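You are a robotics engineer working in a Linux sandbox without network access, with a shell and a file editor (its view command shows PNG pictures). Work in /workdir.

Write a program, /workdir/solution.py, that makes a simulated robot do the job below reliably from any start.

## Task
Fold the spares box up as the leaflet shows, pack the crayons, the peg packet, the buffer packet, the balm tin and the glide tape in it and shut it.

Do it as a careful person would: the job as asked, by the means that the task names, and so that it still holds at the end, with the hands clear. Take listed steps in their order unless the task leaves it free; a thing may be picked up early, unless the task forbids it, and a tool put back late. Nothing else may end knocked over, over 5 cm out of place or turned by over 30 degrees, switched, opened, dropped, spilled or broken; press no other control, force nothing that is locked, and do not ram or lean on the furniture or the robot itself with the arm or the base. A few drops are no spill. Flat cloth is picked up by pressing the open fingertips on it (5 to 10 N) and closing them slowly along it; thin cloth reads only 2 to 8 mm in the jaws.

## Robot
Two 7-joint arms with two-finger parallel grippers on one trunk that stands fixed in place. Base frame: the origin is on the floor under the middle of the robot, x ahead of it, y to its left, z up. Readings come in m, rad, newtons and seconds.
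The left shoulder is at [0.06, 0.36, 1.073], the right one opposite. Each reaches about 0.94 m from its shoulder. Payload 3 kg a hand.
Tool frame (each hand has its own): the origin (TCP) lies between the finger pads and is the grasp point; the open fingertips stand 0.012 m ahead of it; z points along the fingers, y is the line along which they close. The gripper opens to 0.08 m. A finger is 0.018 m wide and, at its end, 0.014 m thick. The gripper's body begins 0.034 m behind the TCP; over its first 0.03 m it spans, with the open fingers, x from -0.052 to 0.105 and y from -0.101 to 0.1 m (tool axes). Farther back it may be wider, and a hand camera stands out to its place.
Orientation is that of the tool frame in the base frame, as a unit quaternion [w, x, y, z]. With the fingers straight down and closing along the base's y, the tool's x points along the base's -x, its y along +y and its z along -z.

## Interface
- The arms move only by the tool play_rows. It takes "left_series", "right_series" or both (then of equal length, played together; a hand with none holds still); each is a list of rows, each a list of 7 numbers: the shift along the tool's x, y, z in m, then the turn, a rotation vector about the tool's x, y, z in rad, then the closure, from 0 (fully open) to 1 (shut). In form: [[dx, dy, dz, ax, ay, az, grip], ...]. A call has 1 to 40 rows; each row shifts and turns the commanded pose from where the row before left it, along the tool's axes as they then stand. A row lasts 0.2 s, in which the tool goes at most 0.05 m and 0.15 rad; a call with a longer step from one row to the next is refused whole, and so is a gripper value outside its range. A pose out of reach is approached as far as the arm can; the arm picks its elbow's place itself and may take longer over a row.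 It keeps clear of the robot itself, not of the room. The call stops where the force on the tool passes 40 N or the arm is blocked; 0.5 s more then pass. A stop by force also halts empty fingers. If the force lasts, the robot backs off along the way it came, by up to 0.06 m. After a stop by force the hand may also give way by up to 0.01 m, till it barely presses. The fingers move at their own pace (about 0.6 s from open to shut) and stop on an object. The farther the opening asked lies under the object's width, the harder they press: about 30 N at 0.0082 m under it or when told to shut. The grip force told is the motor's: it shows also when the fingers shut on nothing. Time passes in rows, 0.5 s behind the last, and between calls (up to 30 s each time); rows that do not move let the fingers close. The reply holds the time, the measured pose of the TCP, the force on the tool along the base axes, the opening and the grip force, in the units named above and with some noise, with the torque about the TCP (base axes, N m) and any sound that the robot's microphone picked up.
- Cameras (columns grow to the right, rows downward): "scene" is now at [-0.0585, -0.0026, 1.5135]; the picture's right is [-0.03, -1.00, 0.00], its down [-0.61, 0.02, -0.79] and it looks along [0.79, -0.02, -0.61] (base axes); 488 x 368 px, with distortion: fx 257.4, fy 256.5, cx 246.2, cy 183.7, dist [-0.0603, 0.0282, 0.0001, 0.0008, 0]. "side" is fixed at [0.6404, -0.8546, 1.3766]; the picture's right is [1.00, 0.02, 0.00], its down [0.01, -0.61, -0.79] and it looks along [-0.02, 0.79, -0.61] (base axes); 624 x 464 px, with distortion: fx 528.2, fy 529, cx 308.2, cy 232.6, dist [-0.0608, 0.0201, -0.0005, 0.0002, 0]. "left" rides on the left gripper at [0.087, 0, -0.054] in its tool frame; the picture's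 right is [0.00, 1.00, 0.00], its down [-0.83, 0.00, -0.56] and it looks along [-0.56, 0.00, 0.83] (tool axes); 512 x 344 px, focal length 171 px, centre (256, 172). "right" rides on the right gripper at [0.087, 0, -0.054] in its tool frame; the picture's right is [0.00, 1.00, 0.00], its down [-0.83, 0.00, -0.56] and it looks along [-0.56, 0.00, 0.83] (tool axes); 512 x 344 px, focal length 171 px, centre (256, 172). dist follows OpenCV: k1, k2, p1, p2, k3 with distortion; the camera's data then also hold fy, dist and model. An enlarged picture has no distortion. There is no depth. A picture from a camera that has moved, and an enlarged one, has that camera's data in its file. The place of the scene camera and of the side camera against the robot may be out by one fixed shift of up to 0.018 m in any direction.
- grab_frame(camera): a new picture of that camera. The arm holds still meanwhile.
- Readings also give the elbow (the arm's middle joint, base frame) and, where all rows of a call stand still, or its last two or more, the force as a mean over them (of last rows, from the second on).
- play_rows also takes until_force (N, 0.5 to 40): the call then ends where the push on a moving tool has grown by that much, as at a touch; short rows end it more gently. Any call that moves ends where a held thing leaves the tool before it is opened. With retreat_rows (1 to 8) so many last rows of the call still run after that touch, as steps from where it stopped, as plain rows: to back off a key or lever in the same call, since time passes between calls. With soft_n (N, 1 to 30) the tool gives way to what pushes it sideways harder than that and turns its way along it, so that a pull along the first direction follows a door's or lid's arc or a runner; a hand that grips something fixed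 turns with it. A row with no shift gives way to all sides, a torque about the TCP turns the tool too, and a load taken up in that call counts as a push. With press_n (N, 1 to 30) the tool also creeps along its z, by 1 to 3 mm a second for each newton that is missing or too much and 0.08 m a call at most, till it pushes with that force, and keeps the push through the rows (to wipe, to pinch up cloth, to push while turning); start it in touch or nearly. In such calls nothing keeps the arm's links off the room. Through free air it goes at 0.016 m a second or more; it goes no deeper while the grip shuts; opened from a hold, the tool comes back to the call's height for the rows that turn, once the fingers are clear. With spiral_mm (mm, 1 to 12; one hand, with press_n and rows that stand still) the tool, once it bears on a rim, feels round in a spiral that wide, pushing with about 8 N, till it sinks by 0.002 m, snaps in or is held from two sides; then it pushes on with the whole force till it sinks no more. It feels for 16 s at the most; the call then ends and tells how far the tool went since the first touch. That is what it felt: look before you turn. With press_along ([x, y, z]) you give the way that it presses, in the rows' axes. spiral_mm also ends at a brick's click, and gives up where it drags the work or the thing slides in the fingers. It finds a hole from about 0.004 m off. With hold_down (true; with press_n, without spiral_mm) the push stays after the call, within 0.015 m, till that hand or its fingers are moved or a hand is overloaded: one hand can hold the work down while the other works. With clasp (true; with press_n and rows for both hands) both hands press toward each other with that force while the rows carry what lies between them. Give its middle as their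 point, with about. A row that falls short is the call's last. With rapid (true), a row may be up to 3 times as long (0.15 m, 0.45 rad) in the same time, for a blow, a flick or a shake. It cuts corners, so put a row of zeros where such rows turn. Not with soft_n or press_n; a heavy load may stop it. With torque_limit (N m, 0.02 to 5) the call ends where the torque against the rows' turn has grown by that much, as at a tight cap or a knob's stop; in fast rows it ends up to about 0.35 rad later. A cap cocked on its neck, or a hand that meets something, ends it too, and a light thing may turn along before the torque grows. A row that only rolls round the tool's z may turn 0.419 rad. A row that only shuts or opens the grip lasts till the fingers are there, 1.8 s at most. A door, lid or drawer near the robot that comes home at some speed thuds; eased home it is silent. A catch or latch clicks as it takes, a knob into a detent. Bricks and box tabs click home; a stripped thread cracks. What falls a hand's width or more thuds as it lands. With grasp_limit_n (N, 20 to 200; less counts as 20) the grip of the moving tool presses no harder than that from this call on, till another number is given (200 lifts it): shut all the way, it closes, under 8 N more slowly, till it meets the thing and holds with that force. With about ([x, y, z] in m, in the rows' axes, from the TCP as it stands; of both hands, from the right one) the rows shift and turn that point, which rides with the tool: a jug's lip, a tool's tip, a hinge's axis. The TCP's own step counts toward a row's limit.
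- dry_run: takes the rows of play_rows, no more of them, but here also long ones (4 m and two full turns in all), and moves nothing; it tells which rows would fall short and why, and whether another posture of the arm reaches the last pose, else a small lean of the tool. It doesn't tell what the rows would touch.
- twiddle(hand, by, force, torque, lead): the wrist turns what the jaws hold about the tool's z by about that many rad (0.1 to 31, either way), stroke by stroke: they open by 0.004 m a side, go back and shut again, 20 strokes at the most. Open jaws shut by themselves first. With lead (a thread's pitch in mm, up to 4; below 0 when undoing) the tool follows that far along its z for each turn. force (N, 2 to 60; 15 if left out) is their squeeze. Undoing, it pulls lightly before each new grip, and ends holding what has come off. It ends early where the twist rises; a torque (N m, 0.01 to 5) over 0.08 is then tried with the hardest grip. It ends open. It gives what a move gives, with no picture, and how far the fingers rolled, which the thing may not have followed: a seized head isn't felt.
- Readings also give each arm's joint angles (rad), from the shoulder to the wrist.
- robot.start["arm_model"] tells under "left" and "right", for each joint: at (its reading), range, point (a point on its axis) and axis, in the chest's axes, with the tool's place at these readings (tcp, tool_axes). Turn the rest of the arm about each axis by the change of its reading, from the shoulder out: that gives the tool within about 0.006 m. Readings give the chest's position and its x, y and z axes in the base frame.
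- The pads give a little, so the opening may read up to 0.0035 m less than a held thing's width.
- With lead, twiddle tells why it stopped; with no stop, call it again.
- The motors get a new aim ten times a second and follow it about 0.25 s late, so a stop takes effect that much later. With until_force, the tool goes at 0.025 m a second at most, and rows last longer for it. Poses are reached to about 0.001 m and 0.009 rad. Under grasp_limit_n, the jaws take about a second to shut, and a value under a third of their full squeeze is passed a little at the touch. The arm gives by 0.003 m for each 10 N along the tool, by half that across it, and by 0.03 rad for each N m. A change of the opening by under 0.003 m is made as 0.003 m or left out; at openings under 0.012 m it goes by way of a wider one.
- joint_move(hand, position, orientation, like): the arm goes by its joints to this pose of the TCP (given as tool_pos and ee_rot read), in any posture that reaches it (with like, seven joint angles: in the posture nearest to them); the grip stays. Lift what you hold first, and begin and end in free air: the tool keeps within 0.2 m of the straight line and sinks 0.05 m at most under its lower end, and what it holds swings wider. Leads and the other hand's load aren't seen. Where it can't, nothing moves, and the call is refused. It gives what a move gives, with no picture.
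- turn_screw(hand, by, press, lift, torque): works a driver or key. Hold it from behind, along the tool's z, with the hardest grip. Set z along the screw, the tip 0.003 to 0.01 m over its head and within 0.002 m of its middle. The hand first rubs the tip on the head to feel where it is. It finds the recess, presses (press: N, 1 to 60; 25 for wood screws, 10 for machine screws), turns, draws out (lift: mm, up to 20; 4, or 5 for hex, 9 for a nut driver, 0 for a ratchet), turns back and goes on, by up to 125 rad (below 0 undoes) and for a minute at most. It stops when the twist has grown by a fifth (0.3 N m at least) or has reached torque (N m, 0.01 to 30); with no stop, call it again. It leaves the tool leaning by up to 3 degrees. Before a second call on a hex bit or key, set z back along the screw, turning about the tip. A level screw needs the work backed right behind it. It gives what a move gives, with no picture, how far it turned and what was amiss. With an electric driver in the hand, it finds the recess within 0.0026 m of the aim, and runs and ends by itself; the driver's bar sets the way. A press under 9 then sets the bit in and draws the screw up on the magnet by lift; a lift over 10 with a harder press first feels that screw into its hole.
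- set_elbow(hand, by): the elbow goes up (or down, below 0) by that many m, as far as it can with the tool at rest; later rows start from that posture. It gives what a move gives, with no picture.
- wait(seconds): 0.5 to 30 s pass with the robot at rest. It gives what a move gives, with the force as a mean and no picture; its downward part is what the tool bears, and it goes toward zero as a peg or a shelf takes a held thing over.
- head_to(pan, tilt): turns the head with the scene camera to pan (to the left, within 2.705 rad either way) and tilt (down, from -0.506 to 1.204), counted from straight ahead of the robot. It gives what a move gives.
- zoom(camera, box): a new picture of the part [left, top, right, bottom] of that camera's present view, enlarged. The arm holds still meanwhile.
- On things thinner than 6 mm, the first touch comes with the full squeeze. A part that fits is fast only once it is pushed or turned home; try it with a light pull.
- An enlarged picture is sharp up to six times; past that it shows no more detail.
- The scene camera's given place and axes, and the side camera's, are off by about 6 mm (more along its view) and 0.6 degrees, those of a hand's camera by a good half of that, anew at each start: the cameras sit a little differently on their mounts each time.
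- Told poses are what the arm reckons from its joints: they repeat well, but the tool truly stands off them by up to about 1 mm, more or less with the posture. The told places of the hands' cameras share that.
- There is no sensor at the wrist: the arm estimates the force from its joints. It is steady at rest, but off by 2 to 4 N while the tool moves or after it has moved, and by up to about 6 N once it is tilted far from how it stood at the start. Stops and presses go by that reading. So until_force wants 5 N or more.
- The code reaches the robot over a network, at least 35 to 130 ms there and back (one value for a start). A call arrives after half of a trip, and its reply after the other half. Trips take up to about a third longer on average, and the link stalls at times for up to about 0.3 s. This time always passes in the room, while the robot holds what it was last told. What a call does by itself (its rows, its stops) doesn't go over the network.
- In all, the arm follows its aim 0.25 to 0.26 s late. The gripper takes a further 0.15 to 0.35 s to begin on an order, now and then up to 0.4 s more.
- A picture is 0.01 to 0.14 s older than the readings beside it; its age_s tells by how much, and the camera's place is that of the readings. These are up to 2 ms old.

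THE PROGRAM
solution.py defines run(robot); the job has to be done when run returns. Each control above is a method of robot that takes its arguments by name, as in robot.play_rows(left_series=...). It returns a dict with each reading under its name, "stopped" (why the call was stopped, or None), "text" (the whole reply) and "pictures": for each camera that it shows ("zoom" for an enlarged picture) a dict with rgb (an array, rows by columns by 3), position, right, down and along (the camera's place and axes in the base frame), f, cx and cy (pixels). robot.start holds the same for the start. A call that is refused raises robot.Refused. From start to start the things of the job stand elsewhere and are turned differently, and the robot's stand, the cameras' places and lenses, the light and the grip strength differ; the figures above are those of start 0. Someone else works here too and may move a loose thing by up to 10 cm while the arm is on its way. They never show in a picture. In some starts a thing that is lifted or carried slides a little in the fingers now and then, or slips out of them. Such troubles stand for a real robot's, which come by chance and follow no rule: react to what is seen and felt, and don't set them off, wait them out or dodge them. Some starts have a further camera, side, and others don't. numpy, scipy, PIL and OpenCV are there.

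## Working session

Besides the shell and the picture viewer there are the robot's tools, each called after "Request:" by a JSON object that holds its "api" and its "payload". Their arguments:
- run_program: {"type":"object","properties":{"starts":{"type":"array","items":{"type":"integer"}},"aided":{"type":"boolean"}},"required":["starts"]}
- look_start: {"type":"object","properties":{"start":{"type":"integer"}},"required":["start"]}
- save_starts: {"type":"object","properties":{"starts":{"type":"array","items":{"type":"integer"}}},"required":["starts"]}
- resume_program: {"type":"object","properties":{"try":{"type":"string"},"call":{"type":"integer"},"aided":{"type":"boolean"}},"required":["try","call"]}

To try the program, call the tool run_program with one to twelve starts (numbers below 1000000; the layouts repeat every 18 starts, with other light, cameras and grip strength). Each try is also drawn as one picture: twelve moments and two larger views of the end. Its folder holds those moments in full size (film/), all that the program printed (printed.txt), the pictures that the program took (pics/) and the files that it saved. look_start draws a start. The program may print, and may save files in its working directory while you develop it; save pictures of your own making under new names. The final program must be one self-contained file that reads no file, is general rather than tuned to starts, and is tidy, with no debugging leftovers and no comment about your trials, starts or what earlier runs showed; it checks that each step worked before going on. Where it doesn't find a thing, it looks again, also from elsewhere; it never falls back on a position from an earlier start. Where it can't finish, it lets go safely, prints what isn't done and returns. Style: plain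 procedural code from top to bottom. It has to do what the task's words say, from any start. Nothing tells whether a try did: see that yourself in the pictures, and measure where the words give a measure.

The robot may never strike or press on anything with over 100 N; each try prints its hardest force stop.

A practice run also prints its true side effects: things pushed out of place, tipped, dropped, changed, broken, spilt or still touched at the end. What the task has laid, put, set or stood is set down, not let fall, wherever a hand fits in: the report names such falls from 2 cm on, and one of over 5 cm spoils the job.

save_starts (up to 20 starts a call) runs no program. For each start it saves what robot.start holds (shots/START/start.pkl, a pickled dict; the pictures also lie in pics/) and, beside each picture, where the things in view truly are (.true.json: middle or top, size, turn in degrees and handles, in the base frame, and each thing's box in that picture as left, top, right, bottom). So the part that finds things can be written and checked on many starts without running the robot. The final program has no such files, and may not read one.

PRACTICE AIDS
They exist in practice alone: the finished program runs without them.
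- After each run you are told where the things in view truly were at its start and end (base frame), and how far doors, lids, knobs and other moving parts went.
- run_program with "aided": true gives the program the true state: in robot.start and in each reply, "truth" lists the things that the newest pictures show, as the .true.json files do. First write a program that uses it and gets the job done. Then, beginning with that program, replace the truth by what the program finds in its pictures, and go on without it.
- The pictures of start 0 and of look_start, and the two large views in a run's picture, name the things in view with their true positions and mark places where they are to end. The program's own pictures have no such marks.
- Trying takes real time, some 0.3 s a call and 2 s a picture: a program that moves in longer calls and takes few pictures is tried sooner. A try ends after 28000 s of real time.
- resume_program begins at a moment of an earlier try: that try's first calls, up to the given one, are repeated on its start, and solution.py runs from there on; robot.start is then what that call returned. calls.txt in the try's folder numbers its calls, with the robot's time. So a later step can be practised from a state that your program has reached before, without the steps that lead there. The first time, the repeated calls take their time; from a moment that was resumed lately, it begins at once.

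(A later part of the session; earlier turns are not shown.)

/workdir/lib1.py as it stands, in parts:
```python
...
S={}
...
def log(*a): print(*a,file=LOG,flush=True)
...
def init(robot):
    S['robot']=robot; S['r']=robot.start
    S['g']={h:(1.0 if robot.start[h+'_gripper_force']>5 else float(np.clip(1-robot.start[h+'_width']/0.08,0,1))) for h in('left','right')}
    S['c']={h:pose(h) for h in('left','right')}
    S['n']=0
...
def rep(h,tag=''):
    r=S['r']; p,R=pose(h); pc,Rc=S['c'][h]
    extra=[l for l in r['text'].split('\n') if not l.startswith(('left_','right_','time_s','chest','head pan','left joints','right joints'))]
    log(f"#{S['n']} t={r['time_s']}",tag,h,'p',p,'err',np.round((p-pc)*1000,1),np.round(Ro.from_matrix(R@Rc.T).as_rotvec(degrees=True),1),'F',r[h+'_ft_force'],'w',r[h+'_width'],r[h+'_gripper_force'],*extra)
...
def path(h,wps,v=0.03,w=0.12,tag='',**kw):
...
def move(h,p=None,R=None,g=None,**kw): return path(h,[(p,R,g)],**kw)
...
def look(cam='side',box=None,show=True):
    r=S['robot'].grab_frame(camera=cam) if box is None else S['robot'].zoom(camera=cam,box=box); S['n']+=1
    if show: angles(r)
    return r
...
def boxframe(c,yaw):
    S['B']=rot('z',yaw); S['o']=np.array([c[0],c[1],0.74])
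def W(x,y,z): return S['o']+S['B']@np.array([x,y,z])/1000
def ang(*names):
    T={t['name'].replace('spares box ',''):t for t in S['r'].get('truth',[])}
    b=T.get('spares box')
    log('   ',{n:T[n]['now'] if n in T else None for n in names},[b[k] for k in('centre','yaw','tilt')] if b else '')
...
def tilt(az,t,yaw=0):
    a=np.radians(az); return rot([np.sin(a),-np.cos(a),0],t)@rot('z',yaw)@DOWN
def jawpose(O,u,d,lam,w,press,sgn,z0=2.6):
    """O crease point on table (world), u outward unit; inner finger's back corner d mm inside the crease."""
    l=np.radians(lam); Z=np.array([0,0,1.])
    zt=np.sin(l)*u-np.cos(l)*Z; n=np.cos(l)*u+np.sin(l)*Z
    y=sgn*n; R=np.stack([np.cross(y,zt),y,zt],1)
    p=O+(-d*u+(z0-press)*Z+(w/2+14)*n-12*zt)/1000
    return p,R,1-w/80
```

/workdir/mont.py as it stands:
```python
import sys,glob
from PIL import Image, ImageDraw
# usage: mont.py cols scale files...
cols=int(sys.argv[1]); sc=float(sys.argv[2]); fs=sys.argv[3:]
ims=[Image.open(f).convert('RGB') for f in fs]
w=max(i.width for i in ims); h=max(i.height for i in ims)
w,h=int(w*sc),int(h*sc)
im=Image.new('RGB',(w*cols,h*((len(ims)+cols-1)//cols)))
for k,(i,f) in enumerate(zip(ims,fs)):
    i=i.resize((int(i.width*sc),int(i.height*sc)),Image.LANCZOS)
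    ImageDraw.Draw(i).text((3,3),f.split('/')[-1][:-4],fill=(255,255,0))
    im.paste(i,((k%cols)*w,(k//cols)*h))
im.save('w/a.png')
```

```bash
cd /workdir; ./L; python3 mont.py 3 1 runs/010_start2/pics/*zoom.png
```

```text
runs/010_start2
#1 t=2.0 l p [0.5498 0.3503 1.0495] err [-0.2 0.3 -0.5] [-0.1 0. -0.1] F [-0.8, 0.1, -0.9] w 0.0799 0.0
#2 t=5.4 r p [ 0.5855 -0.1278 0.8145] err [ 0.4 0.6 -0.1] [-0.1 -0.1 0.4] F [-1.8, -0.4, 2.5] w 0.0799 0.0
#3 t=6.5 r p [ 0.585 -0.1284 0.7594] err [-0.1 0. -0.2] [ 0. -0.2 0.2] F [-3.5, 0.4, 0.7] w 0.0799 0.0
#4 t=8.1 r p [ 0.5867 -0.1281 0.7539] err [1.6 0.3 9.3] [ 0. -1.6 -0.1] F [-8.0, -3.2, 22.3] w 0.0791 0.1
 {l side: 0.0} [[0.698, -0.125, 0.741], 2.0, 0]
 ANG {l side: 0.0, l front ear: 0.0, l back ear: 0.0, front wall: 0.0, back wall: 0.0, wall top: -0.0, inner wall: -0.0, l lid wing: 0.0, r side: 0.0} [[0.698, -0.125, 0.741], 2.0, 0]
#6 t=9.6 r p [ 0.5887 -0.1276 0.754 ] err [1.6 0.8 9.4] [ 0. -1.6 -0.1] F [-8.6, -3.3, 22.7] w 0.0757 0.0
 {l side: 0.0} [[0.698, -0.124, 0.741], 2.0, 0]
#7 t=11.1 r p [ 0.5904 -0.1273 0.7541] err [1.3 1. 9.5] [ 0.1 -1.7 -0.3] F [-8.7, -1.6, 21.6] w 0.0713 0.0
 {l side: 0.1} [[0.702, -0.124, 0.741], 2.0, 0]
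#8 t=12.3 r p [ 0.5915 -0.1274 0.7565] err [1.5 0.9 8.4] [ 0.1 -1.9 -0.3] F [-8.2, -0.7, 18.3] w 0.0708 0.0
 {l side: 1.4} [[0.702, -0.124, 0.741], 2.0, 0]
#9 t=13.6 r p [ 0.5934 -0.127 0.7594] err [0.7 1.2 8.2] [ 0.2 -1.9 -0.3] F [-8.5, -0.7, 15.5] w 0.0706 0.1
 {l side: 1.4} [[0.703, -0.124, 0.741], 2.0, 0]
#10 t=15.0 r p [ 0.5965 -0.1269 0.7639] err [1.6 1.2 7.9] [ 0.1 -1.4 -0.1] F [-8.9, -0.3, 16.9] w 0.0703 0.0
 {l side: 1.4} [[0.704, -0.123, 0.741], 2.0, 0]
#11 t=16.4 r p [ 0.6005 -0.1269 0.7677] err [1.5 1.1 7.7] [ 0.2 -1.4 -0.1] F [-8.7, -1.8, 14.8] w 0.0659 0.1
 {l side: 1.3} [[0.703, -0.123, 0.741], 1.0, 0]
#12 t=18.1 r p [ 0.6049 -0.1263 0.7732] err [1.7 1.6 7.9] [ 0.1 -1.2 -0.2] F [-8.6, -0.6, 16.1] w 0.0655 0.0
 {l side: 1.3} [[0.703, -0.123, 0.741], 1.0, 0]
#13 t=19.1 r p [ 0.6082 -0.1264 0.7705] err [0.2 1.3 7.8] [-0.1 -0.9 -0.1] F [-9.6, -1.4, 21.8] w 0.0533 0.0
 {l side: 1.3} [[0.702, -0.124, 0.741], 1.0, 0]
#15 t=20.2 r p [ 0.6135 -0.1261 0.7681] err [1.1 1.5 7.8] [-0. -0.8 -0.2] F [-9.6, -1.1, 20.2] w 0.0434 0.0
 {l side: 1.3} [[0.702, -0.123, 0.741], 1.0, 0]
#16 t=21.3 r p [ 0.6173 -0.126 0.766 ] err [0.4 1.4 8. ] [ 0.4 -0.6 -0. ] F [-10.3, 1.1, 18.7] w 0.0325 0.2
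 {l side: 1.3} [[0.701, -0.123, 0.741], 1.0, 0]
#17 t=22.8 r p [ 0.6224 -0.1256 0.7639] err [1.1 1.7 8.3] [ 0.3 -0.7 0. ] F [-7.0, 2.1, 18.9] w 0.0235 0.1
 {l side: 1.3} [[0.703, -0.123, 0.741], 1.0, 0]
#18 t=24.3 r p [ 0.6168 -0.1253 0.7686] err [4.4 2.3 8.3] [ 0.1 -1.3 0.1] F [1.4, 3.4, 15.5] w 0.0442 0.1
 {l side: 1.3} [[0.706, -0.122, 0.741], 1.0, 0]
#19 t=25.9 r p [ 0.624 -0.1256 0.7625] err [0.5 1.6 8. ] [ 0.3 -0.3 0.1] F [-11.6, -1.2, 22.2] w 0.0181 0.1
 {l side: 1.3} [[0.702, -0.123, 0.741], 1.0, 0]
#20 t=27.0 r p [ 0.6239 -0.1248 0.7666] err [11.5 2.8 6.3] [-0. -1. 0.2] F [-1.9, -0.9, 4.0] w 0.029 0.1 stops so far: 1, the hardest at 40 N stopped in row 3 (r hand): the force on the tool passed its limit at 40 N (the readings are from after the stop); the 
 {l side: 1.3} [[0.706, -0.122, 0.741], 1.0, 0]
#21 t=28.6 r p [ 0.6285 -0.1246 0.7611] err [2.8 2.6 7.8] [ 0.2 -0.7 0.2] F [-3.0, 0.6, 21.9] w 0.0134 0.2 stops so far: 1, the hardest at 40 N
 {l side: 1.2} [[0.705, -0.122, 0.741], 1.0, 0]
#22 t=30.2 r p [ 0.6159 -0.125 0.7679] err [3.5 2.6 7.6] [ 0.3 -1.1 0.3] F [-1.2, 1.0, 22.4] w 0.0435 0.1 stops so far: 1, the hardest at 40 N
 {l side: 1.2} [[0.706, -0.122, 0.741], 1.0, 0]
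#23 t=32.0 r p [ 0.6266 -0.1256 0.7596] err [-1.3 1.5 7.5] [0.2 0.3 0.1] F [-11.8, -0.5, 24.9] w 0.0067 0.1 stops so far: 1, the hardest at 40 N
 {l side: 1.2} [[0.701, -0.123, 0.741], 1.0, 0]
#25 t=33.2 r p [ 0.6247 -0.1247 0.7657] err [12.3 2.9 5.4] [-0. 0.2 0.2] F [-4.7, -0.1, 9.6] w 0.0265 0.1 stops so far: 2, the hardest at 51 N stopped in row 3 (r hand): the force on the tool passed its limit at 51 N (the readings are from after the stop); the
 {l side: 1.2} [[0.707, -0.122, 0.741], 1.0, 0]
#26 t=35.1 r p [ 0.6125 -0.1277 0.7713] err [ 0.1 -0.1 -4. ] [0.1 0.1 0.2] F [1.0, 0.8, -1.6] w 0.0454 0.1 stops so far: 2, the hardest at 51 N
 {l side: 1.2} [[0.707, -0.124, 0.742], 1.0, 0]
```

View /workdir/w/a.png

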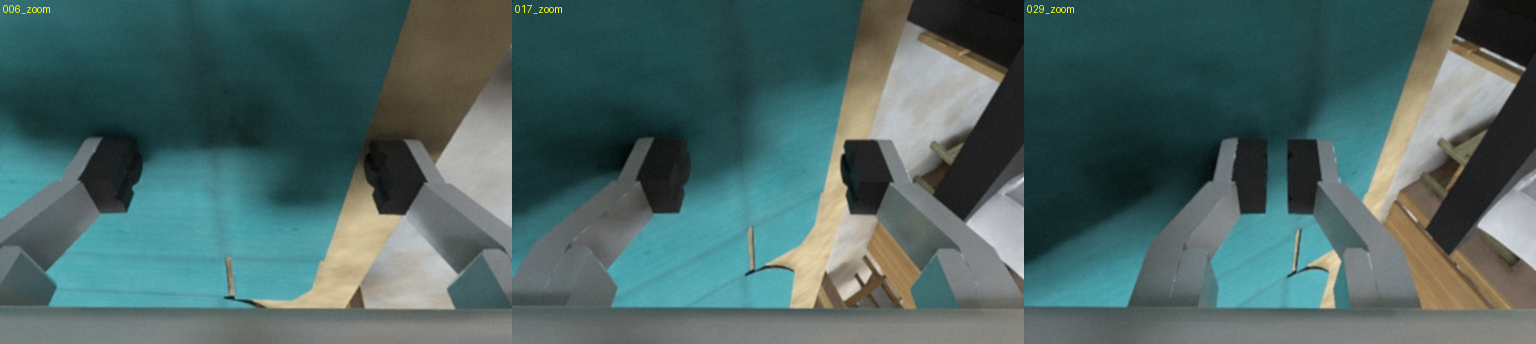

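```bash
cd /workdir; cat lib1.py > solution.py; cat >> solution.py <<'E'
def trial(h,name,O,u,L,sgn,steps,press=11,**kw):
    d=90-L
    J=lambda lam,w,press=press,dd=0: jawpose(O,u,d+dd,lam,w,press,sgn)
    log('=====',name)
    path(h,[J(0,80,-60)]); path(h,[J(0,80,-5)]); path(h,[J(0,80)],v=0.004)
    for seq in steps:
        path(h,[J(*s) for s in seq],v=0.02,w=0.14,**kw); ang(name)
    p,R,g=J(*steps[-1][-1])
    move(h,p+[0,0,0.012],R,None); move(h,g=0); move(h,p+[0,0,0.08]); ang(name)
def run(robot):
    init(robot); boxframe([0.697,-0.125],1.75); B=S['B']
    move('left',[0.55,0.35,1.05])
    trial('right','left side',W(-96,0,0),-B[:,0],52,1,[[(0,76)],[(0,72),(0,69),(0,66),(3,63),(6,60),(10,57),(14,54)]])
    b=[t for t in S['r']['truth'] if t['name']=='spares box'][0]; boxframe(b['centre'],b['yaw']); B=S['B']
    p,R,g=jawpose(W(0,-145,0),-B[:,1],41,0,80,11,-1)
    trial('right','inner wall',W(0,-145,0),-B[:,1],49,-1,[[(0,74)],[(0,66)],[(3,66)],[(6,63)],[(10,60)],[(14,57)]],press=12,grasp_limit_n=20)
    move('right',[0.55,-0.35,1.0])
    look('side')
E
```

```text
(no output)
```

Request:
{"api": "run_program", "payload": {"starts": [2], "aided": true}}

```text
start 2: the program ran to its end; ended at 34 s after 23 calls; force stops 2, the hardest at 73 N; side effects: none; picture: runs/011_start2/film.png
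truly, at the start (base frame, m): spares box middle [0.697, -0.125, 0.741], turned 2.0 degrees; crayons middle [0.639, 0.299, 0.749], turned 6.0 degrees; spares box inside top [0.697, -0.123, 0.743], turned 2.0 degrees; peg packet middle [0.811, 0.279, 0.75], turned -116.0 degrees; buffer packet middle [0.607, -0.393, 0.749], turned -69.0 degrees; balm tin middle [0.718, -0.372, 0.75], turned -72.0 degrees; glide tape middle [0.816, -0.428, 0.749], turned -102.0 degrees; spares box lid flap middle [0.688, 0.197, 0.741], turned to 0.0 degrees (shut 90.0, open 0.0); spares box lid middle [0.691, 0.094, 0.741], turned to 0.0 degrees (shut 90.0, open 0.0); spares box left lid wing middle [0.579, 0.094, 0.741], turned to 0.0 degrees (shut 90.0, open 0.0); spares box right lid wing middle [0.802, 0.101, 0.741], turned to 0.0 degrees (shut 90.0, open 0.0); spares box left front ear middle [0.578, -0.241, 0.741], turned to -0.0 degrees (shut 90.0, open 0.0); spares box back wall middle [0.694, -0.013, 0.741], turned to -0.0 degrees (shut 90.0, open 0.0); spares box left back ear middle [0.572, -0.017, 0.741], turned to 0.0 degrees (shut 90.0, open 0.0); spares box right back ear middle [0.816, -0.01, 0.741], turned to 0.0 degrees (shut 90.0, open 0.0); spares box inner wall middle [0.702, -0.294, 0.741], turned to -0.0 degrees (shut 90.0, open 0.0)
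truly, at the end (base frame, m): spares box middle [0.72, -0.106, 0.742], turned 2.0 degrees; crayons middle [0.639, 0.299, 0.749], turned 6.0 degrees; spares box inside top [0.72, -0.105, 0.743], turned 2.0 degrees; peg packet middle [0.811, 0.279, 0.75], turned -116.0 degrees; buffer packet middle [0.607, -0.393, 0.749], turned -69.0 degrees; balm tin middle [0.718, -0.372, 0.75], turned -72.0 degrees; glide tape middle [0.816, -0.428, 0.749], turned -102.0 degrees; spares box left front ear middle [0.603, -0.224, 0.742], turned to 0.0 degrees (shut 90.0, open 0.0); spares box inner wall middle [0.727, -0.276, 0.743], turned to 1.2 degrees (shut 90.0, open 0.0); spares box wall top middle [0.726, -0.247, 0.742], turned to 1.1 degrees (shut 90.0, open 0.0); spares box front wall middle [0.725, -0.219, 0.741], turned to -0.0 degrees (shut 90.0, open 0.0); spares box left side middle [0.598, -0.112, 0.742], turned to 0.5 degrees (shut 90.0, open 0.0); spares box lid flap middle [0.707, 0.215, 0.742], turned to 0.0 degrees (shut 90.0, open 0.0); spares box left lid wing middle [0.599, 0.111, 0.742], turned to 0.0 degrees (shut 90.0, open 0.0); spares box right front ear middle [0.847, -0.214, 0.742], turned to 0.0 degrees (shut 90.0, open 0.0); spares box lid middle [0.711, 0.113, 0.741], turned to 0.0 degrees (shut 90.0, open 0.0)
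truly, parts that move: spares box lid flap turns from 90 (shut) to 0 (open) degrees: 0 at the start, 0 to 0 on the way, 0 at the end; spares box lid turns from 90 (shut) to 0 (open) degrees: 0 at the start, 0 to 0 on the way, 0 at the end; spares box left lid wing turns from 90 (shut) to 0 (open) degrees: 0 at the start, 0 to 0 on the way, 0 at the end; spares box right lid wing turns from 90 (shut) to 0 (open) degrees: 0 at the start, 0 to 0 on the way, 0 at the end; spares box left front ear turns from 90 (shut) to 0 (open) degrees: -0 at the start, -0 to -0 on the way, 0 at the end; spares box back wall turns from 90 (shut) to 0 (open) degrees: -0 at the start, -0 to -0 on the way, -0 at the end; spares box left back ear turns from 90 (shut) to 0 (open) degrees: 0 at the start, 0 to 0.3 on the way, 0.3 at the end; spares box right back ear turns from 90 (shut) to 0 (open) degrees: 0 at the start, 0 to 0 on the way, 0 at the end
```

```bash
cd /workdir; ./L
```

```text
runs/011_start2
#1 t=2.0 l p [0.5498 0.3502 1.0502] err [-0.2 0.2 0.2] [-0.1 0. -0.1] F [-0.3, -0.1, -0.9] w 0.0799 0.0
===== l side
#2 t=5.4 r p [ 0.5855 -0.1279 0.814 ] err [ 0.4 0.5 -0.6] [-0.2 -0. -0. ] F [-2.2, -0.2, 2.4] w 0.0799 0.0
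#3 t=6.5 r p [ 0.5851 -0.1284 0.7592] err [ 0. 0. -0.4] [-0.1 -0.1 -0.1] F [-3.5, 0.5, 1.5] w 0.0799 0.1
#4 t=7.9 r p [ 0.5868 -0.1278 0.7539] err [ 1.7 0.6 10.3] [ 0. -1.6 -0.3] F [-6.0, -1.9, 23.8] w 0.0791 0.0
#5 t=9.3 r p [ 0.5888 -0.1275 0.754 ] err [ 1.7 0.9 10.4] [ 0. -1.6 -0.3] F [-7.0, -1.5, 22.6] w 0.0759 0.2
 {l side: 0.0} [[0.699, -0.124, 0.741], 2.0, 0]
#6 t=10.7 r p [ 0.5922 -0.1265 0.7543] err [-10. 1.4 1.1] [ 0.4 -16.1 -0.3] F [-0.7, 1.7, 0.7] w 0.0664 0.1 stops so far: 1, the hardest at 73 N stopped in row 4 (r hand): the force on the tool passed its limit at 73 N (the readings are from after the stop); t
 {l side: 0.5} [[0.71, -0.122, 0.741], 2.0, 0]
#7 t=11.9 r p [ 0.6031 -0.1281 0.7656] err [ 0.9 -0.2 0.4] [ 0. 0.5 -0.2] F [-2.2, 2.0, -2.7] w 0.0543 0.1 stops so far: 1, the hardest at 73 N
#8 t=13.2 r p [ 0.6026 -0.1274 0.7675] err [0.4 0.5 2.3] [ 0.1 0.1 -0.1] F [-3.3, 2.6, 4.3] w 0.0797 0.1 stops so far: 1, the hardest at 73 N
#9 t=14.4 r p [ 0.6031 -0.1284 0.8327] err [ 0.9 -0.5 -0.5] [-0.1 0.4 -0.2] F [0.1, -0.2, 0.0] w 0.0799 0.0 stops so far: 1, the hardest at 73 N
 {l side: 0.5} [[0.721, -0.121, 0.742], 3.0, 0]
===== inner wall
#10 t=17.8 r p [ 0.7297 -0.2792 0.8135] err [ 0.4 -0.4 -1.1] [-0. 0.3 0.1] F [0.1, 2.3, 0.9] w 0.0799 0.1 stops so far: 1, the hardest at 73 N
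#11 t=18.8 r p [ 0.7296 -0.2787 0.7588] err [ 0.3 0.1 -0.8] [-0. 0.3 -0. ] F [0.8, 1.1, 3.2] w 0.0799 0.0 stops so far: 1, the hardest at 73 N
#12 t=20.4 r p [ 0.7307 -0.2788 0.7538] err [ 1.4 -0. 11.2] [1.5 0.2 0.6] F [-11.0, 0.8, 26.2] w 0.0799 0.0 stops so far: 1, the hardest at 73 N
#13 t=21.8 r p [ 0.7308 -0.2766 0.7536] err [ 1.7 -0.8 11. ] [ 1.5 -0.1 0.4] F [-7.5, -2.0, 23.5] w 0.0755 1.3 stops so far: 1, the hardest at 73 N
 {inner wall: -0.1} [[0.722, -0.121, 0.742], 3.0, 0]
#14 t=23.1 r p [ 0.7318 -0.2757 0.754 ] err [ 2.9 -3.9 11.4] [ 1.4 -0.1 0.3] F [-8.7, -7.1, 24.4] w 0.0745 18.5 stops so far: 1, the hardest at 73 N
 {inner wall: 0.0} [[0.723, -0.12, 0.742], 3.0, 0]
#15 t=24.2 r p [ 0.7332 -0.2737 0.7561] err [ 4.3 -2.6 11.1] [2.5 0.2 0.6] F [-0.8, 0.5, 1.1] w 0.0743 0.1 stops so far: 2, the hardest at 73 N stopped in row 1 (r hand): the force on the tool passed its limit at 40 N (the readings are from after the stop); th
 {inner wall: 1.2} [[0.723, -0.114, 0.742], 3.0, 0]
#16 t=25.6 r p [ 0.7322 -0.2686 0.7582] err [ 3.5 0.2 10.9] [ 1. -0.9 -0.2] F [-1.3, -1.4, 23.5] w 0.0644 0.0 stops so far: 2, the hardest at 73 N
 {inner wall: 1.2} [[0.723, -0.115, 0.742], 3.0, 0]
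#17 t=26.9 r p [ 0.7322 -0.2657 0.7604] err [ 3.6 0.3 10.3] [ 0.8 -0.4 -0.4] F [-2.3, -2.0, 20.9] w 0.0598 0.1 stops so far: 2, the hardest at 73 N
 {inner wall: 1.2} [[0.723, -0.115, 0.742], 3.0, 0]
#18 t=28.2 r p [ 0.7316 -0.263 0.7624] err [3.2 0.1 9.9] [ 0.9 -0.7 -0.4] F [-1.6, -1.0, 20.4] w 0.0561 0.0 stops so far: 2, the hardest at 73 N
 {inner wall: 1.2} [[0.723, -0.116, 0.742], 3.0, 0]
#19 t=29.1 r p [ 0.7287 -0.2628 0.7651] err [0.3 0.3 0.6] [-0. -0.3 -0.4] F [1.9, 1.8, 3.8] w 0.0567 0.1 stops so far: 2, the hardest at 73 N
#20 t=30.3 r p [ 0.7294 -0.2648 0.7676] err [ 1. -1.7 3.1] [-0.1 -0.4 0.1] F [0.2, -2.4, 7.4] w 0.0792 0.1 stops so far: 2, the hardest at 73 N
#21 t=31.6 r p [ 0.7277 -0.263 0.8308] err [-0.7 0.1 -1.7] [-0.6 -0.2 0.1] F [-1.9, 0.9, 1.9] w 0.0797 0.0 stops so far: 2, the hardest at 73 N
 {inner wall: 1.2} [[0.72, -0.106, 0.742], 2.0, 0]
#22 t=34.0 r p [ 0.5484 -0.348 0.9987] err [-1.6 2. -1.3] [-0.4 -0.1 -0.2] F [-0.6, 1.8, 1.4] w 0.0797 0.1 stops so far: 2, the hardest at 73 N
 ANG {l front ear: 0.0, inner wall: 1.2, wall top: 1.1, front wall: -0.0, l side: 0.5, lid flap: 0.0, l lid wing: 0.0, r front ear: 0.0, lid: 0.0} [[0.72, -0.106, 0.742], 2.0, 0]
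```

```bash
cd /workdir; cat >> lib1.py <<'E'
def refit():
    b=[t for t in S['r']['truth'] if t['name']=='spares box'][0]; boxframe(b['centre'],b['yaw']); return S['B']
def low(P,R,w=0):
    "TCP such that the lowest fingertip corner's height is that of P, and tip centre above P"
    c=np.array([[x,y,12] for x in(-9,9) for y in(-w/2-14,w/2+14)])/1000@R.T
    t=R@np.array([0,0,0.012])
    return P-np.array([t[0],t[1],c[:,2].min()])
E
cat lib1.py > solution.py; cat >> solution.py <<'E'
def run(robot):
    init(robot); boxframe([0.697,-0.125],1.75); B=S['B']
    move('left',[0.55,0.35,1.05])
    RR=B@tilt(0,0)
    move('right',low(W(-165,-20,80),RR),RR,1)
    move('right',low(W(-165,-20,8),RR))
    move('right',low(W(-165,-20,0),RR))
    RL=B@tilt(270,45,90)
    move('left',low(W(10,150,50),RL),RL,1)
    move('left',low(W(10,10,12),RL))
    move('left',low(W(10,10,-9),RL),v=0.003); ang('left side')
    move('right',low(W(-151,-20,0),RR),v=0.002); rep('left'); ang('left side')
    for th in (3,6,10,20,30):
        t=np.radians(th)
        move('right',low(W(-96-9-46*np.cos(t),-20,52*np.sin(t)),RR),v=0.003); ang('left side')
    look('side',[190,200,400,356])
E
```

```text
(no output)
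```

Request:
{"api": "run_program", "payload": {"starts": [2], "aided": true}}

```text
start 2: the program ran to its end; ended at 21 s after 14 calls; force stops 0; side effects: spares box is still touched; picture: runs/012_start2/film.png
truly, at the start (base frame, m): spares box middle [0.697, -0.125, 0.741], turned 2.0 degrees; crayons middle [0.639, 0.299, 0.749], turned 6.0 degrees; spares box inside top [0.697, -0.123, 0.743], turned 2.0 degrees; peg packet middle [0.811, 0.279, 0.75], turned -116.0 degrees; buffer packet middle [0.607, -0.393, 0.749], turned -69.0 degrees; balm tin middle [0.718, -0.372, 0.75], turned -72.0 degrees; glide tape middle [0.816, -0.428, 0.749], turned -102.0 degrees; spares box lid flap middle [0.688, 0.197, 0.741], turned to 0.0 degrees (shut 90.0, open 0.0); spares box lid middle [0.691, 0.094, 0.741], turned to 0.0 degrees (shut 90.0, open 0.0); spares box left lid wing middle [0.579, 0.094, 0.741], turned to 0.0 degrees (shut 90.0, open 0.0); spares box right lid wing middle [0.802, 0.101, 0.741], turned to 0.0 degrees (shut 90.0, open 0.0); spares box left front ear middle [0.578, -0.241, 0.741], turned to -0.0 degrees (shut 90.0, open 0.0); spares box back wall middle [0.694, -0.013, 0.741], turned to -0.0 degrees (shut 90.0, open 0.0); spares box left back ear middle [0.572, -0.017, 0.741], turned to 0.0 degrees (shut 90.0, open 0.0); spares box right back ear middle [0.816, -0.01, 0.741], turned to 0.0 degrees (shut 90.0, open 0.0); spares box inner wall middle [0.702, -0.294, 0.741], turned to -0.0 degrees (shut 90.0, open 0.0)
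truly, at the end (base frame, m): spares box middle [0.7, -0.125, 0.741], turned 2.0 degrees; crayons middle [0.639, 0.299, 0.749], turned 6.0 degrees; spares box inside top [0.7, -0.124, 0.743], turned 2.0 degrees; peg packet middle [0.811, 0.279, 0.75], turned -116.0 degrees; buffer packet middle [0.607, -0.393, 0.749], turned -69.0 degrees; balm tin middle [0.718, -0.372, 0.75], turned -72.0 degrees; glide tape middle [0.816, -0.428, 0.749], turned -102.0 degrees; spares box left side middle [0.578, -0.129, 0.742], turned to 0.9 degrees (shut 90.0, open 0.0); spares box back wall middle [0.696, -0.013, 0.741], turned to 0.0 degrees (shut 90.0, open 0.0); spares box left front ear middle [0.582, -0.242, 0.742], turned to 0.0 degrees (shut 90.0, open 0.0); spares box right side middle [0.822, -0.121, 0.742], turned to 0.0 degrees (shut 90.0, open 0.0); spares box front wall middle [0.704, -0.238, 0.742], turned to 0.0 degrees (shut 90.0, open 0.0); spares box left back ear middle [0.575, -0.017, 0.742], turned to 0.0 degrees (shut 90.0, open 0.0); spares box right back ear middle [0.818, -0.01, 0.742], turned to 0.0 degrees (shut 90.0, open 0.0); spares box wall top middle [0.704, -0.266, 0.742], turned to -0.0 degrees (shut 90.0, open 0.0); spares box right front ear middle [0.825, -0.234, 0.742], turned to 0.0 degrees (shut 90.0, open 0.0)
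truly, parts that move: spares box lid flap turns from 90 (shut) to 0 (open) degrees: 0 at the start, 0 to 0 on the way, 0 at the end; spares box lid turns from 90 (shut) to 0 (open) degrees: 0 at the start, 0 to 0 on the way, 0 at the end; spares box left lid wing turns from 90 (shut) to 0 (open) degrees: 0 at the start, 0 to 0 on the way, 0 at the end; spares box right lid wing turns from 90 (shut) to 0 (open) degrees: 0 at the start, 0 to 0 on the way, 0 at the end; spares box left front ear turns from 90 (shut) to 0 (open) degrees: -0 at the start, -0 to -0 on the way, 0 at the end; spares box back wall turns from 90 (shut) to 0 (open) degrees: -0 at the start, -0 to -0 on the way, 0 at the end; spares box left back ear turns from 90 (shut) to 0 (open) degrees: 0 at the start, 0 to 0 on the way, 0 at the end; spares box right back ear turns from 90 (shut) to 0 (open) degrees: 0 at the start, 0 to 0 on the way, 0 at the end
```

```bash
cd /workdir; ./L
```

```text
runs/012_start2
#1 t=2.0 l p [0.5498 0.3503 1.0495] err [-0.2 0.3 -0.5] [-0.1 0. -0.1] F [-0.8, 0.1, -0.9] w 0.0799 0.0
#2 t=4.6 r p [ 0.5322 -0.1491 0.8323] err [-0.5 0.9 0.3] [ 0.1 -0.1 -0.1] F [-2.6, -0.9, 2.2] w 0.0 27.3
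#3 t=5.9 r p [ 0.5326 -0.15 0.7604] err [-0.1 0. 0.4] [ 0.1 -0.1 -0.1] F [-0.4, 0.3, 1.4] w 0.0 27.7
#4 t=6.7 r p [ 0.533 -0.1499 0.7524] err [0.3 0.1 0.4] [ 0.1 -0.1 -0.1] F [-1.4, 0.0, 2.1] w 0.0 27.2
#5 t=10.3 l p [0.7019 0.0339 0.8047] err [-0.3 0.2 -0.1] [0.1 0.4 0.1] F [0.7, -0.2, 1.1] w 0.0 30.3
#6 t=11.9 l p [ 0.7064 -0.1059 0.7667] err [-0. 0.3 -0.1] [ 0.2 -0.1 -0. ] F [1.4, 0.7, 0.9] w 0.0 30.0
#7 t=14.0 l p [ 0.7069 -0.1062 0.7583] err [ 0.5 0. 12.5] [-0.3 -0.3 -0.1] F [-7.9, 5.3, 24.9] w 0.0 30.2
 {l side: 0.0} [[0.698, -0.125, 0.741], 2.0, 0]
#8 t=16.0 r p [ 0.5439 -0.1499 0.7524] err [-2.8 -0.3 0.4] [-0. 0.1 -0.1] F [-8.6, 0.0, 2.6] w 0.0 27.0
#8 t=16.0 l p [ 0.7085 -0.1062 0.7585] err [ 2.1 0. 12.7] [-0.3 -0.5 -0. ] F [-3.7, 4.2, 23.3] w 0.0 30.4
 {l side: 0.0} [[0.699, -0.125, 0.741], 2.0, 0]
#9 t=16.9 r p [ 0.5442 -0.15 0.7532] err [-2.5 -0.4 -1.5] [-0. 0.2 -0.1] F [-7.2, 0.4, 0.1] w 0.0 27.3
 {l side: 1.0} [[0.7, -0.125, 0.741], 2.0, 0]
#10 t=17.7 r p [ 0.5445 -0.1498 0.7563] err [-2.4 -0.2 -1.1] [ 0.1 0.2 -0.1] F [-6.2, 2.1, -1.2] w 0.0 27.9
 {l side: 3.2} [[0.7, -0.125, 0.741], 2.0, 0]
#11 t=18.7 r p [ 0.547 -0.1497 0.7618] err [-0.4 -0.1 0.8] [ 0.1 -0.1 -0.1] F [-0.1, 1.6, 0.9] w 0.0 27.4
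 {l side: 0.9} [[0.7, -0.125, 0.741], 2.0, 0]
#12 t=20.0 r p [ 0.5492 -0.1496 0.7699] err [-0.3 -0.1 0.1] [ 0.2 -0.2 -0.1] F [-0.4, 2.3, -0.3] w 0.0 27.6
 {l side: 0.9} [[0.7, -0.125, 0.741], 2.0, 0]
#13 t=21.2 r p [ 0.5526 -0.1488 0.7777] err [-0.2 0.6 -0.3] [ 0.1 -0.1 -0.1] F [-1.0, 1.6, -0.8] w 0.0 27.6
 {l side: 0.9} [[0.7, -0.125, 0.741], 2.0, 0]
 ANG {l side: 0.9, back wall: 0.0, l front ear: 0.0, r side: 0.0, front wall: 0.0, l back ear: 0.0, r back ear: 0.0, wall top: -0.0, r front ear: 0.0} [[0.7, -0.125, 0.741], 2.0, 0]
```

```bash
cd /workdir; cat lib1.py > solution.py; cat >> solution.py <<'E'
def run(robot):
    init(robot); boxframe([0.697,-0.125],1.75); B=S['B']
    move('left',[0.55,0.35,1.05])
    RR=B@tilt(0,0)
    move('right',low(W(-165,-20,80),RR),RR,1)
    move('right',low(W(-165,-20,8),RR))
    move('right',low(W(-165,-20,0),RR))
    RL=B@tilt(270,45,90)
    move('left',low(W(10,150,50),RL),RL,1)
    move('left',low(W(10,10,12),RL))
    move('left',low(W(10,-10,5),RL))
    move('left',low(W(10,-10,-10),RL),v=0.003); ang('left side')
    move('right',low(W(-145,-20,0),RR),v=0.002); rep('left'); ang('left side')
    for th in (8,16,24,32,40):
        t=np.radians(th)
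        move('right',low(W(-96-9+12-52*np.cos(t),-20,52*np.sin(t)),RR),v=0.004); ang('left side')
    rep('left')
    look('side',[190,200,400,356])
E
```

```text
(no output)
```

Request:
{"api": "run_program", "payload": {"starts": [2], "aided": true}}

```text
start 2: the program ran to its end; ended at 23 s after 15 calls; force stops 0; side effects: spares box is still touched; picture: runs/013_start2/film.png
truly, at the start (base frame, m): spares box middle [0.697, -0.125, 0.741], turned 2.0 degrees; crayons middle [0.639, 0.299, 0.749], turned 6.0 degrees; spares box inside top [0.697, -0.123, 0.743], turned 2.0 degrees; peg packet middle [0.811, 0.279, 0.75], turned -116.0 degrees; buffer packet middle [0.607, -0.393, 0.749], turned -69.0 degrees; balm tin middle [0.718, -0.372, 0.75], turned -72.0 degrees; glide tape middle [0.816, -0.428, 0.749], turned -102.0 degrees; spares box lid flap middle [0.688, 0.197, 0.741], turned to 0.0 degrees (shut 90.0, open 0.0); spares box lid middle [0.691, 0.094, 0.741], turned to 0.0 degrees (shut 90.0, open 0.0); spares box left lid wing middle [0.579, 0.094, 0.741], turned to 0.0 degrees (shut 90.0, open 0.0); spares box right lid wing middle [0.802, 0.101, 0.741], turned to 0.0 degrees (shut 90.0, open 0.0); spares box left front ear middle [0.578, -0.241, 0.741], turned to -0.0 degrees (shut 90.0, open 0.0); spares box back wall middle [0.694, -0.013, 0.741], turned to -0.0 degrees (shut 90.0, open 0.0); spares box left back ear middle [0.572, -0.017, 0.741], turned to 0.0 degrees (shut 90.0, open 0.0); spares box right back ear middle [0.816, -0.01, 0.741], turned to 0.0 degrees (shut 90.0, open 0.0); spares box inner wall middle [0.702, -0.294, 0.741], turned to -0.0 degrees (shut 90.0, open 0.0)
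truly, at the end (base frame, m): spares box middle [0.704, -0.125, 0.741], turned 2.0 degrees; crayons middle [0.639, 0.299, 0.749], turned 6.0 degrees; spares box inside top [0.704, -0.123, 0.743], turned 2.0 degrees; peg packet middle [0.811, 0.279, 0.75], turned -116.0 degrees; buffer packet middle [0.607, -0.393, 0.749], turned -69.0 degrees; balm tin middle [0.718, -0.372, 0.75], turned -72.0 degrees; glide tape middle [0.816, -0.428, 0.749], turned -102.0 degrees; spares box left side middle [0.582, -0.129, 0.742], turned to 0.7 degrees (shut 90.0, open 0.0); spares box left front ear middle [0.586, -0.242, 0.742], turned to 0.0 degrees (shut 90.0, open 0.0); spares box front wall middle [0.708, -0.237, 0.742], turned to 0.0 degrees (shut 90.0, open 0.0); spares box back wall middle [0.699, -0.012, 0.741], turned to 0.0 degrees (shut 90.0, open 0.0); spares box right side middle [0.826, -0.12, 0.742], turned to 0.0 degrees (shut 90.0, open 0.0); spares box left back ear middle [0.578, -0.017, 0.742], turned to 0.1 degrees (shut 90.0, open 0.0); spares box wall top middle [0.709, -0.266, 0.742], turned to -0.0 degrees (shut 90.0, open 0.0); spares box right front ear middle [0.83, -0.233, 0.742], turned to 0.0 degrees (shut 90.0, open 0.0); spares box right back ear middle [0.821, -0.008, 0.742], turned to 0.0 degrees (shut 90.0, open 0.0)
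truly, parts that move: spares box lid flap turns from 90 (shut) to 0 (open) degrees: 0 at the start, 0 to 0 on the way, 0 at the end; spares box lid turns from 90 (shut) to 0 (open) degrees: 0 at the start, 0 to 0 on the way, 0 at the end; spares box left lid wing turns from 90 (shut) to 0 (open) degrees: 0 at the start, 0 to 0 on the way, 0 at the end; spares box right lid wing turns from 90 (shut) to 0 (open) degrees: 0 at the start, 0 to 0 on the way, 0 at the end; spares box left front ear turns from 90 (shut) to 0 (open) degrees: -0 at the start, -0 to -0 on the way, 0 at the end; spares box back wall turns from 90 (shut) to 0 (open) degrees: -0 at the start, -0 to -0 on the way, 0 at the end; spares box left back ear turns from 90 (shut) to 0 (open) degrees: 0 at the start, 0 to 0.1 on the way, 0.1 at the end; spares box right back ear turns from 90 (shut) to 0 (open) degrees: 0 at the start, 0 to 0 on the way, 0 at the end
```

```bash
cd /workdir; ./L | tail -n +7
```

```text
#6 t=11.9 l p [ 0.7064 -0.1059 0.7667] err [-0. 0.3 -0.1] [ 0.2 -0.1 -0. ] F [1.4, 0.7, 0.9] w 0.0 30.0
#7 t=12.9 l p [ 0.7059 -0.1258 0.7596] err [-1.1 0.4 -0.2] [ 0.1 -0. -0.1] F [0.2, 1.5, 1.8] w 0.0 30.2
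#8 t=14.6 l p [ 0.7074 -0.1262 0.7582] err [ 0.4 0. 13.4] [-0.4 -0.4 -0.1] F [-8.8, 6.2, 26.3] w 0.0 30.1
 {l side: 0.0} [[0.698, -0.125, 0.741], 2.0, 0]
#9 t=17.2 r p [ 0.5473 -0.1494 0.7526] err [-5.4 0. 0.6] [-0. 0.3 -0. ] F [-15.6, 1.5, 3.9] w 0.0 27.3
#9 t=17.2 l p [ 0.7108 -0.1254 0.7581] err [ 3.8 0.8 13.3] [-0.4 -0.8 -0. ] F [2.0, 2.5, 22.2] w 0.0 30.3
 {l side: 0.0} [[0.703, -0.125, 0.741], 2.0, 0]
#10 t=18.2 r p [ 0.5485 -0.1494 0.7566] err [-4.7 0. -2.6] [-0. 0.5 -0.1] F [-12.0, -0.5, -2.5] w 0.0 27.9
 {l side: 4.7} [[0.704, -0.125, 0.741], 2.0, 0]
#11 t=19.2 r p [ 0.5552 -0.1491 0.7668] err [0.5 0.3 0.5] [ 0.2 -0.1 -0.1] F [0.1, 2.0, -0.1] w 0.0 28.0
 {l side: 0.7} [[0.704, -0.125, 0.741], 2.0, 0]
#12 t=20.3 r p [ 0.5573 -0.1493 0.7731] err [ 0.1 -0. -0.1] [ 0.1 -0.1 -0.1] F [-1.3, 2.0, -1.6] w 0.0 27.8
 {l side: 0.7} [[0.704, -0.125, 0.741], 2.0, 0]
#13 t=21.3 r p [ 0.5601 -0.1488 0.7796] err [-0.5 0.4 0. ] [ 0.1 -0.1 -0.1] F [-1.4, 1.4, -0.3] w 0.0 27.3
 {l side: 0.7} [[0.704, -0.125, 0.741], 2.0, 0]
#14 t=22.4 r p [ 0.5647 -0.1493 0.7859] err [-0.1 -0.3 0.5] [ 0.2 -0.2 -0.1] F [-0.7, 2.1, -0.7] w 0.0 27.2
 {l side: 0.7} [[0.704, -0.125, 0.741], 2.0, 0]
#14 t=22.4 l p [ 0.7116 -0.1252 0.7582] err [ 4.6 1. 13.4] [-0.4 -0.8 0.1] F [2.4, 3.1, 22.0] w 0.0 30.3
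 ANG {l side: 0.7, l front ear: 0.0, front wall: 0.0, back wall: 0.0, r side: 0.0, l back ear: 0.1, wall top: -0.0, r front ear: 0.0, r back ear: 0.0} [[0.704, -0.125, 0.741], 2.0, 0]
```

```bash
cd /workdir; cat lib1.py > solution.py; cat >> solution.py <<'E'
def run(robot):
    init(robot); boxframe([0.697,-0.125],1.75); B=S['B']
    move('left',[0.55,0.35,1.05])
    h='right'
    def J(lam,w,press=9,g=None):
        p,R,gg=jawpose(W(-96,0,0),-B[:,0],38,lam,w,press,1); return p,R,gg if g is None else 1-g/80
    path(h,[J(0,80,-60)]); path(h,[J(0,80,-5)]); path(h,[J(0,80)],v=0.004)
    path(h,[J(0,76,g=68)]*5,grasp_limit_n=20); ang('left side')
    for lam in (2,4,7,10,14,18):
        w=S['r']['right_width']*1000
        path(h,[J(lam,w,g=w-7)],w=0.02); ang('left side')
    p,R=S['c'][h]; move(h,p+[0,0,0.012]); move(h,g=0); move(h,p+[0,0,0.08]); ang('left side')
    B=refit()
    log('=== two-handed pad')
    RL=B@tilt(270,35,90)
    move('left',low(W(0,0,80),RL),RL,1)
    move('left',low(W(0,-20,12),RL))
    move('left',low(W(0,-20,-7),RL),v=0.003)
    def K(y,z,lam=-3):
        l=np.radians(lam); u=-B[:,1]; Z=np.array([0,0,1.])
        zt=np.sin(l)*u-np.cos(l)*Z; n=np.cos(l)*u+np.sin(l)*Z; R=np.stack([np.cross(-n,zt),-n,zt],1)
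        return W(0,y,z+14*abs(np.sin(l)))-0.04*n-0.012*zt,R,0
    path(h,[K(-202,80)]); path(h,[K(-202,8)]); path(h,[K(-202,0)],v=0.004)
    path(h,[K(-188,0)],v=0.002); ang('inner wall','wall top','front wall')
    for th in (4,8,16,24,32):
        t=np.radians(th)
        path(h,[K(-138+6-56*np.cos(t),56*np.sin(t))],v=0.004); ang('inner wall','wall top','front wall')
    look('side')
E
```

```text
(no output)
```

Request:
{"api": "run_program", "payload": {"starts": [2], "aided": true}}

```text
start 2: the program crashed; ended at 25 s after 15 calls; force stops 1, the hardest at 41 N; side effects: none; picture: runs/014_start2/film.png
truly, at the start (base frame, m): spares box middle [0.697, -0.125, 0.741], turned 2.0 degrees; crayons middle [0.639, 0.299, 0.749], turned 6.0 degrees; spares box inside top [0.697, -0.123, 0.743], turned 2.0 degrees; peg packet middle [0.811, 0.279, 0.75], turned -116.0 degrees; buffer packet middle [0.607, -0.393, 0.749], turned -69.0 degrees; balm tin middle [0.718, -0.372, 0.75], turned -72.0 degrees; glide tape middle [0.816, -0.428, 0.749], turned -102.0 degrees; spares box lid flap middle [0.688, 0.197, 0.741], turned to 0.0 degrees (shut 90.0, open 0.0); spares box lid middle [0.691, 0.094, 0.741], turned to 0.0 degrees (shut 90.0, open 0.0); spares box left lid wing middle [0.579, 0.094, 0.741], turned to 0.0 degrees (shut 90.0, open 0.0); spares box right lid wing middle [0.802, 0.101, 0.741], turned to 0.0 degrees (shut 90.0, open 0.0); spares box left front ear middle [0.578, -0.241, 0.741], turned to -0.0 degrees (shut 90.0, open 0.0); spares box back wall middle [0.694, -0.013, 0.741], turned to -0.0 degrees (shut 90.0, open 0.0); spares box left back ear middle [0.572, -0.017, 0.741], turned to 0.0 degrees (shut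 90.0, open 0.0); spares box right back ear middle [0.816, -0.01, 0.741], turned to 0.0 degrees (shut 90.0, open 0.0); spares box inner wall middle [0.702, -0.294, 0.741], turned to -0.0 degrees (shut 90.0, open 0.0)
truly, at the end (base frame, m): spares box middle [0.723, -0.121, 0.742], turned 3.0 degrees; crayons middle [0.639, 0.299, 0.749], turned 6.0 degrees; spares box inside top [0.723, -0.119, 0.743], turned 3.0 degrees; peg packet middle [0.811, 0.279, 0.75], turned -116.0 degrees; buffer packet middle [0.607, -0.393, 0.749], turned -69.0 degrees; balm tin middle [0.718, -0.372, 0.75], turned -72.0 degrees; glide tape middle [0.816, -0.428, 0.749], turned -102.0 degrees; spares box left side middle [0.601, -0.127, 0.742], turned to 0.3 degrees (shut 90.0, open 0.0); spares box back wall middle [0.717, -0.009, 0.741], turned to -0.0 degrees (shut 90.0, open 0.0); spares box left front ear middle [0.606, -0.239, 0.742], turned to 0.0 degrees (shut 90.0, open 0.0); spares box left back ear middle [0.596, -0.015, 0.742], turned to 0.0 degrees (shut 90.0, open 0.0); spares box lid middle [0.712, 0.098, 0.741], turned to 0.0 degrees (shut 90.0, open 0.0); spares box front wall middle [0.728, -0.233, 0.742], turned to 0.1 degrees (shut 90.0, open 0.0); spares box left lid wing middle [0.601, 0.096, 0.742], turned to 0.0 degrees (shut 90.0, open 0.0); spares box wall top middle [0.729, -0.262, 0.742], turned to -0.0 degrees (shut 90.0, open 0.0); spares box right back ear middle [0.839, -0.004, 0.742], turned to 0.0 degrees (shut 90.0, open 0.0)
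truly, parts that move: spares box lid flap turns from 90 (shut) to 0 (open) degrees: 0 at the start, 0 to 0 on the way, 0 at the end; spares box lid turns from 90 (shut) to 0 (open) degrees: 0 at the start, 0 to 0 on the way, 0 at the end; spares box left lid wing turns from 90 (shut) to 0 (open) degrees: 0 at the start, 0 to 0 on the way, 0 at the end; spares box right lid wing turns from 90 (shut) to 0 (open) degrees: 0 at the start, 0 to 0 on the way, 0 at the end; spares box left front ear turns from 90 (shut) to 0 (open) degrees: -0 at the start, -0 to -0 on the way, 0 at the end; spares box back wall turns from 90 (shut) to 0 (open) degrees: -0 at the start, -0 to -0 on the way, -0 at the end; spares box left back ear turns from 90 (shut) to 0 (open) degrees: 0 at the start, 0 to 0 on the way, 0 at the end; spares box right back ear turns from 90 (shut) to 0 (open) degrees: 0 at the start, 0 to 0 on the way, 0 at the end
reach
```

```bash
cd /workdir; ./L | tail -n +4
```

```text
#3 t=6.5 r p [ 0.585 -0.1284 0.7594] err [-0.1 0. -0.2] [ 0. -0.2 0.2] F [-3.5, 0.4, 0.7] w 0.0799 0.0
#4 t=7.9 r p [ 0.5861 -0.1283 0.7539] err [1. 0.1 8.3] [ 0. -1.6 -0.1] F [-6.9, -2.3, 19.4] w 0.0792 0.1
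#5 t=9.0 r p [ 0.5886 -0.1272 0.7544] err [1.5 1.2 8.8] [ 0. -1.9 -0.3] F [-0.4, 0.4, 1.8] w 0.0701 0.3 stops so far: 1, the hardest at 41 N stopped in row 3 (r hand): the force on the tool passed its limit at 41 N (the readings are from after the stop); the c
 {l side: 0.1} [[0.701, -0.124, 0.741], 2.0, 0]
#6 t=10.5 r p [ 0.5916 -0.127 0.7556] err [1.2 1.3 8.3] [ 0.1 -1.1 0. ] F [-7.9, 0.8, 19.9] w 0.0643 0.0 stops so far: 1, the hardest at 41 N
 {l side: 0.3} [[0.707, -0.123, 0.741], 2.0, 0]
#7 t=11.5 r p [ 0.5946 -0.1266 0.7567] err [0.8 1.6 7.9] [ 0.2 -1.2 -0.1] F [-8.0, 0.6, 18.8] w 0.0582 0.1 stops so far: 1, the hardest at 41 N
 {l side: 0.3} [[0.707, -0.123, 0.741], 2.0, 0]
#8 t=12.7 r p [ 0.5985 -0.1266 0.7584] err [0.8 1.4 7.6] [ 0.4 -0.8 0. ] F [-6.5, 2.1, 19.2] w 0.0519 0.2 stops so far: 1, the hardest at 41 N
 {l side: 0.3} [[0.707, -0.123, 0.741], 2.0, 0]
#9 t=14.0 r p [ 0.6023 -0.1265 0.7596] err [0.5 1.4 7.2] [ 0.1 -0.7 0. ] F [-10.9, 1.7, 17.7] w 0.0455 0.2 stops so far: 1, the hardest at 41 N
 {l side: 0.3} [[0.706, -0.123, 0.741], 2.0, 0]
#10 t=15.4 r p [ 0.6077 -0.1262 0.761 ] err [1.4 1.6 6.9] [ 0.2 -0.7 0.2] F [-8.8, 1.7, 18.4] w 0.04 0.0 stops so far: 1, the hardest at 41 N
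 {l side: 0.3} [[0.708, -0.123, 0.741], 2.0, 0]
#11 t=16.8 r p [ 0.6119 -0.1263 0.7624] err [1.5 1.3 6.9] [ 0.2 -0.4 0.3] F [-9.7, 1.2, 17.6] w 0.0337 0.1 stops so far: 1, the hardest at 41 N
 {l side: 0.3} [[0.708, -0.123, 0.741], 2.0, 0]
#12 t=18.2 r p [ 0.6111 -0.1281 0.7663] err [ 0.7 -0.5 -1.2] [0.1 0.2 0.2] F [-1.3, 2.3, -1.1] w 0.0321 0.0 stops so far: 1, the hardest at 41 N
#13 t=19.6 r p [ 0.6119 -0.127 0.7701] err [1.5 0.6 2.6] [ 0.4 -0.5 0.2] F [-2.1, 1.8, 5.6] w 0.0795 0.1 stops so far: 1, the hardest at 41 N
#14 t=20.9 r p [ 0.6115 -0.128 0.8348] err [ 1.1 -0.4 -0.7] [0.1 0.2 0.2] F [-1.6, 1.7, -1.5] w 0.0799 0.0 stops so far: 1, the hardest at 41 N
 {l side: 0.3} [[0.723, -0.121, 0.742], 3.0, 0]
=== two-handed pad
#15 t=24.6 l p [ 0.6872 -0.0196 0.8786] err [-35.4 94.5 43.6] [ 5.8 -5.2 -18.4] F [-0.4, 0.7, 1.4] w 0.0129 0.1 l hand out of reach, approached as far as the arm can: row 15 (row 15: the arm would meet the other arm; short by 0.02 m and 0.07 rad) stops so far:
```

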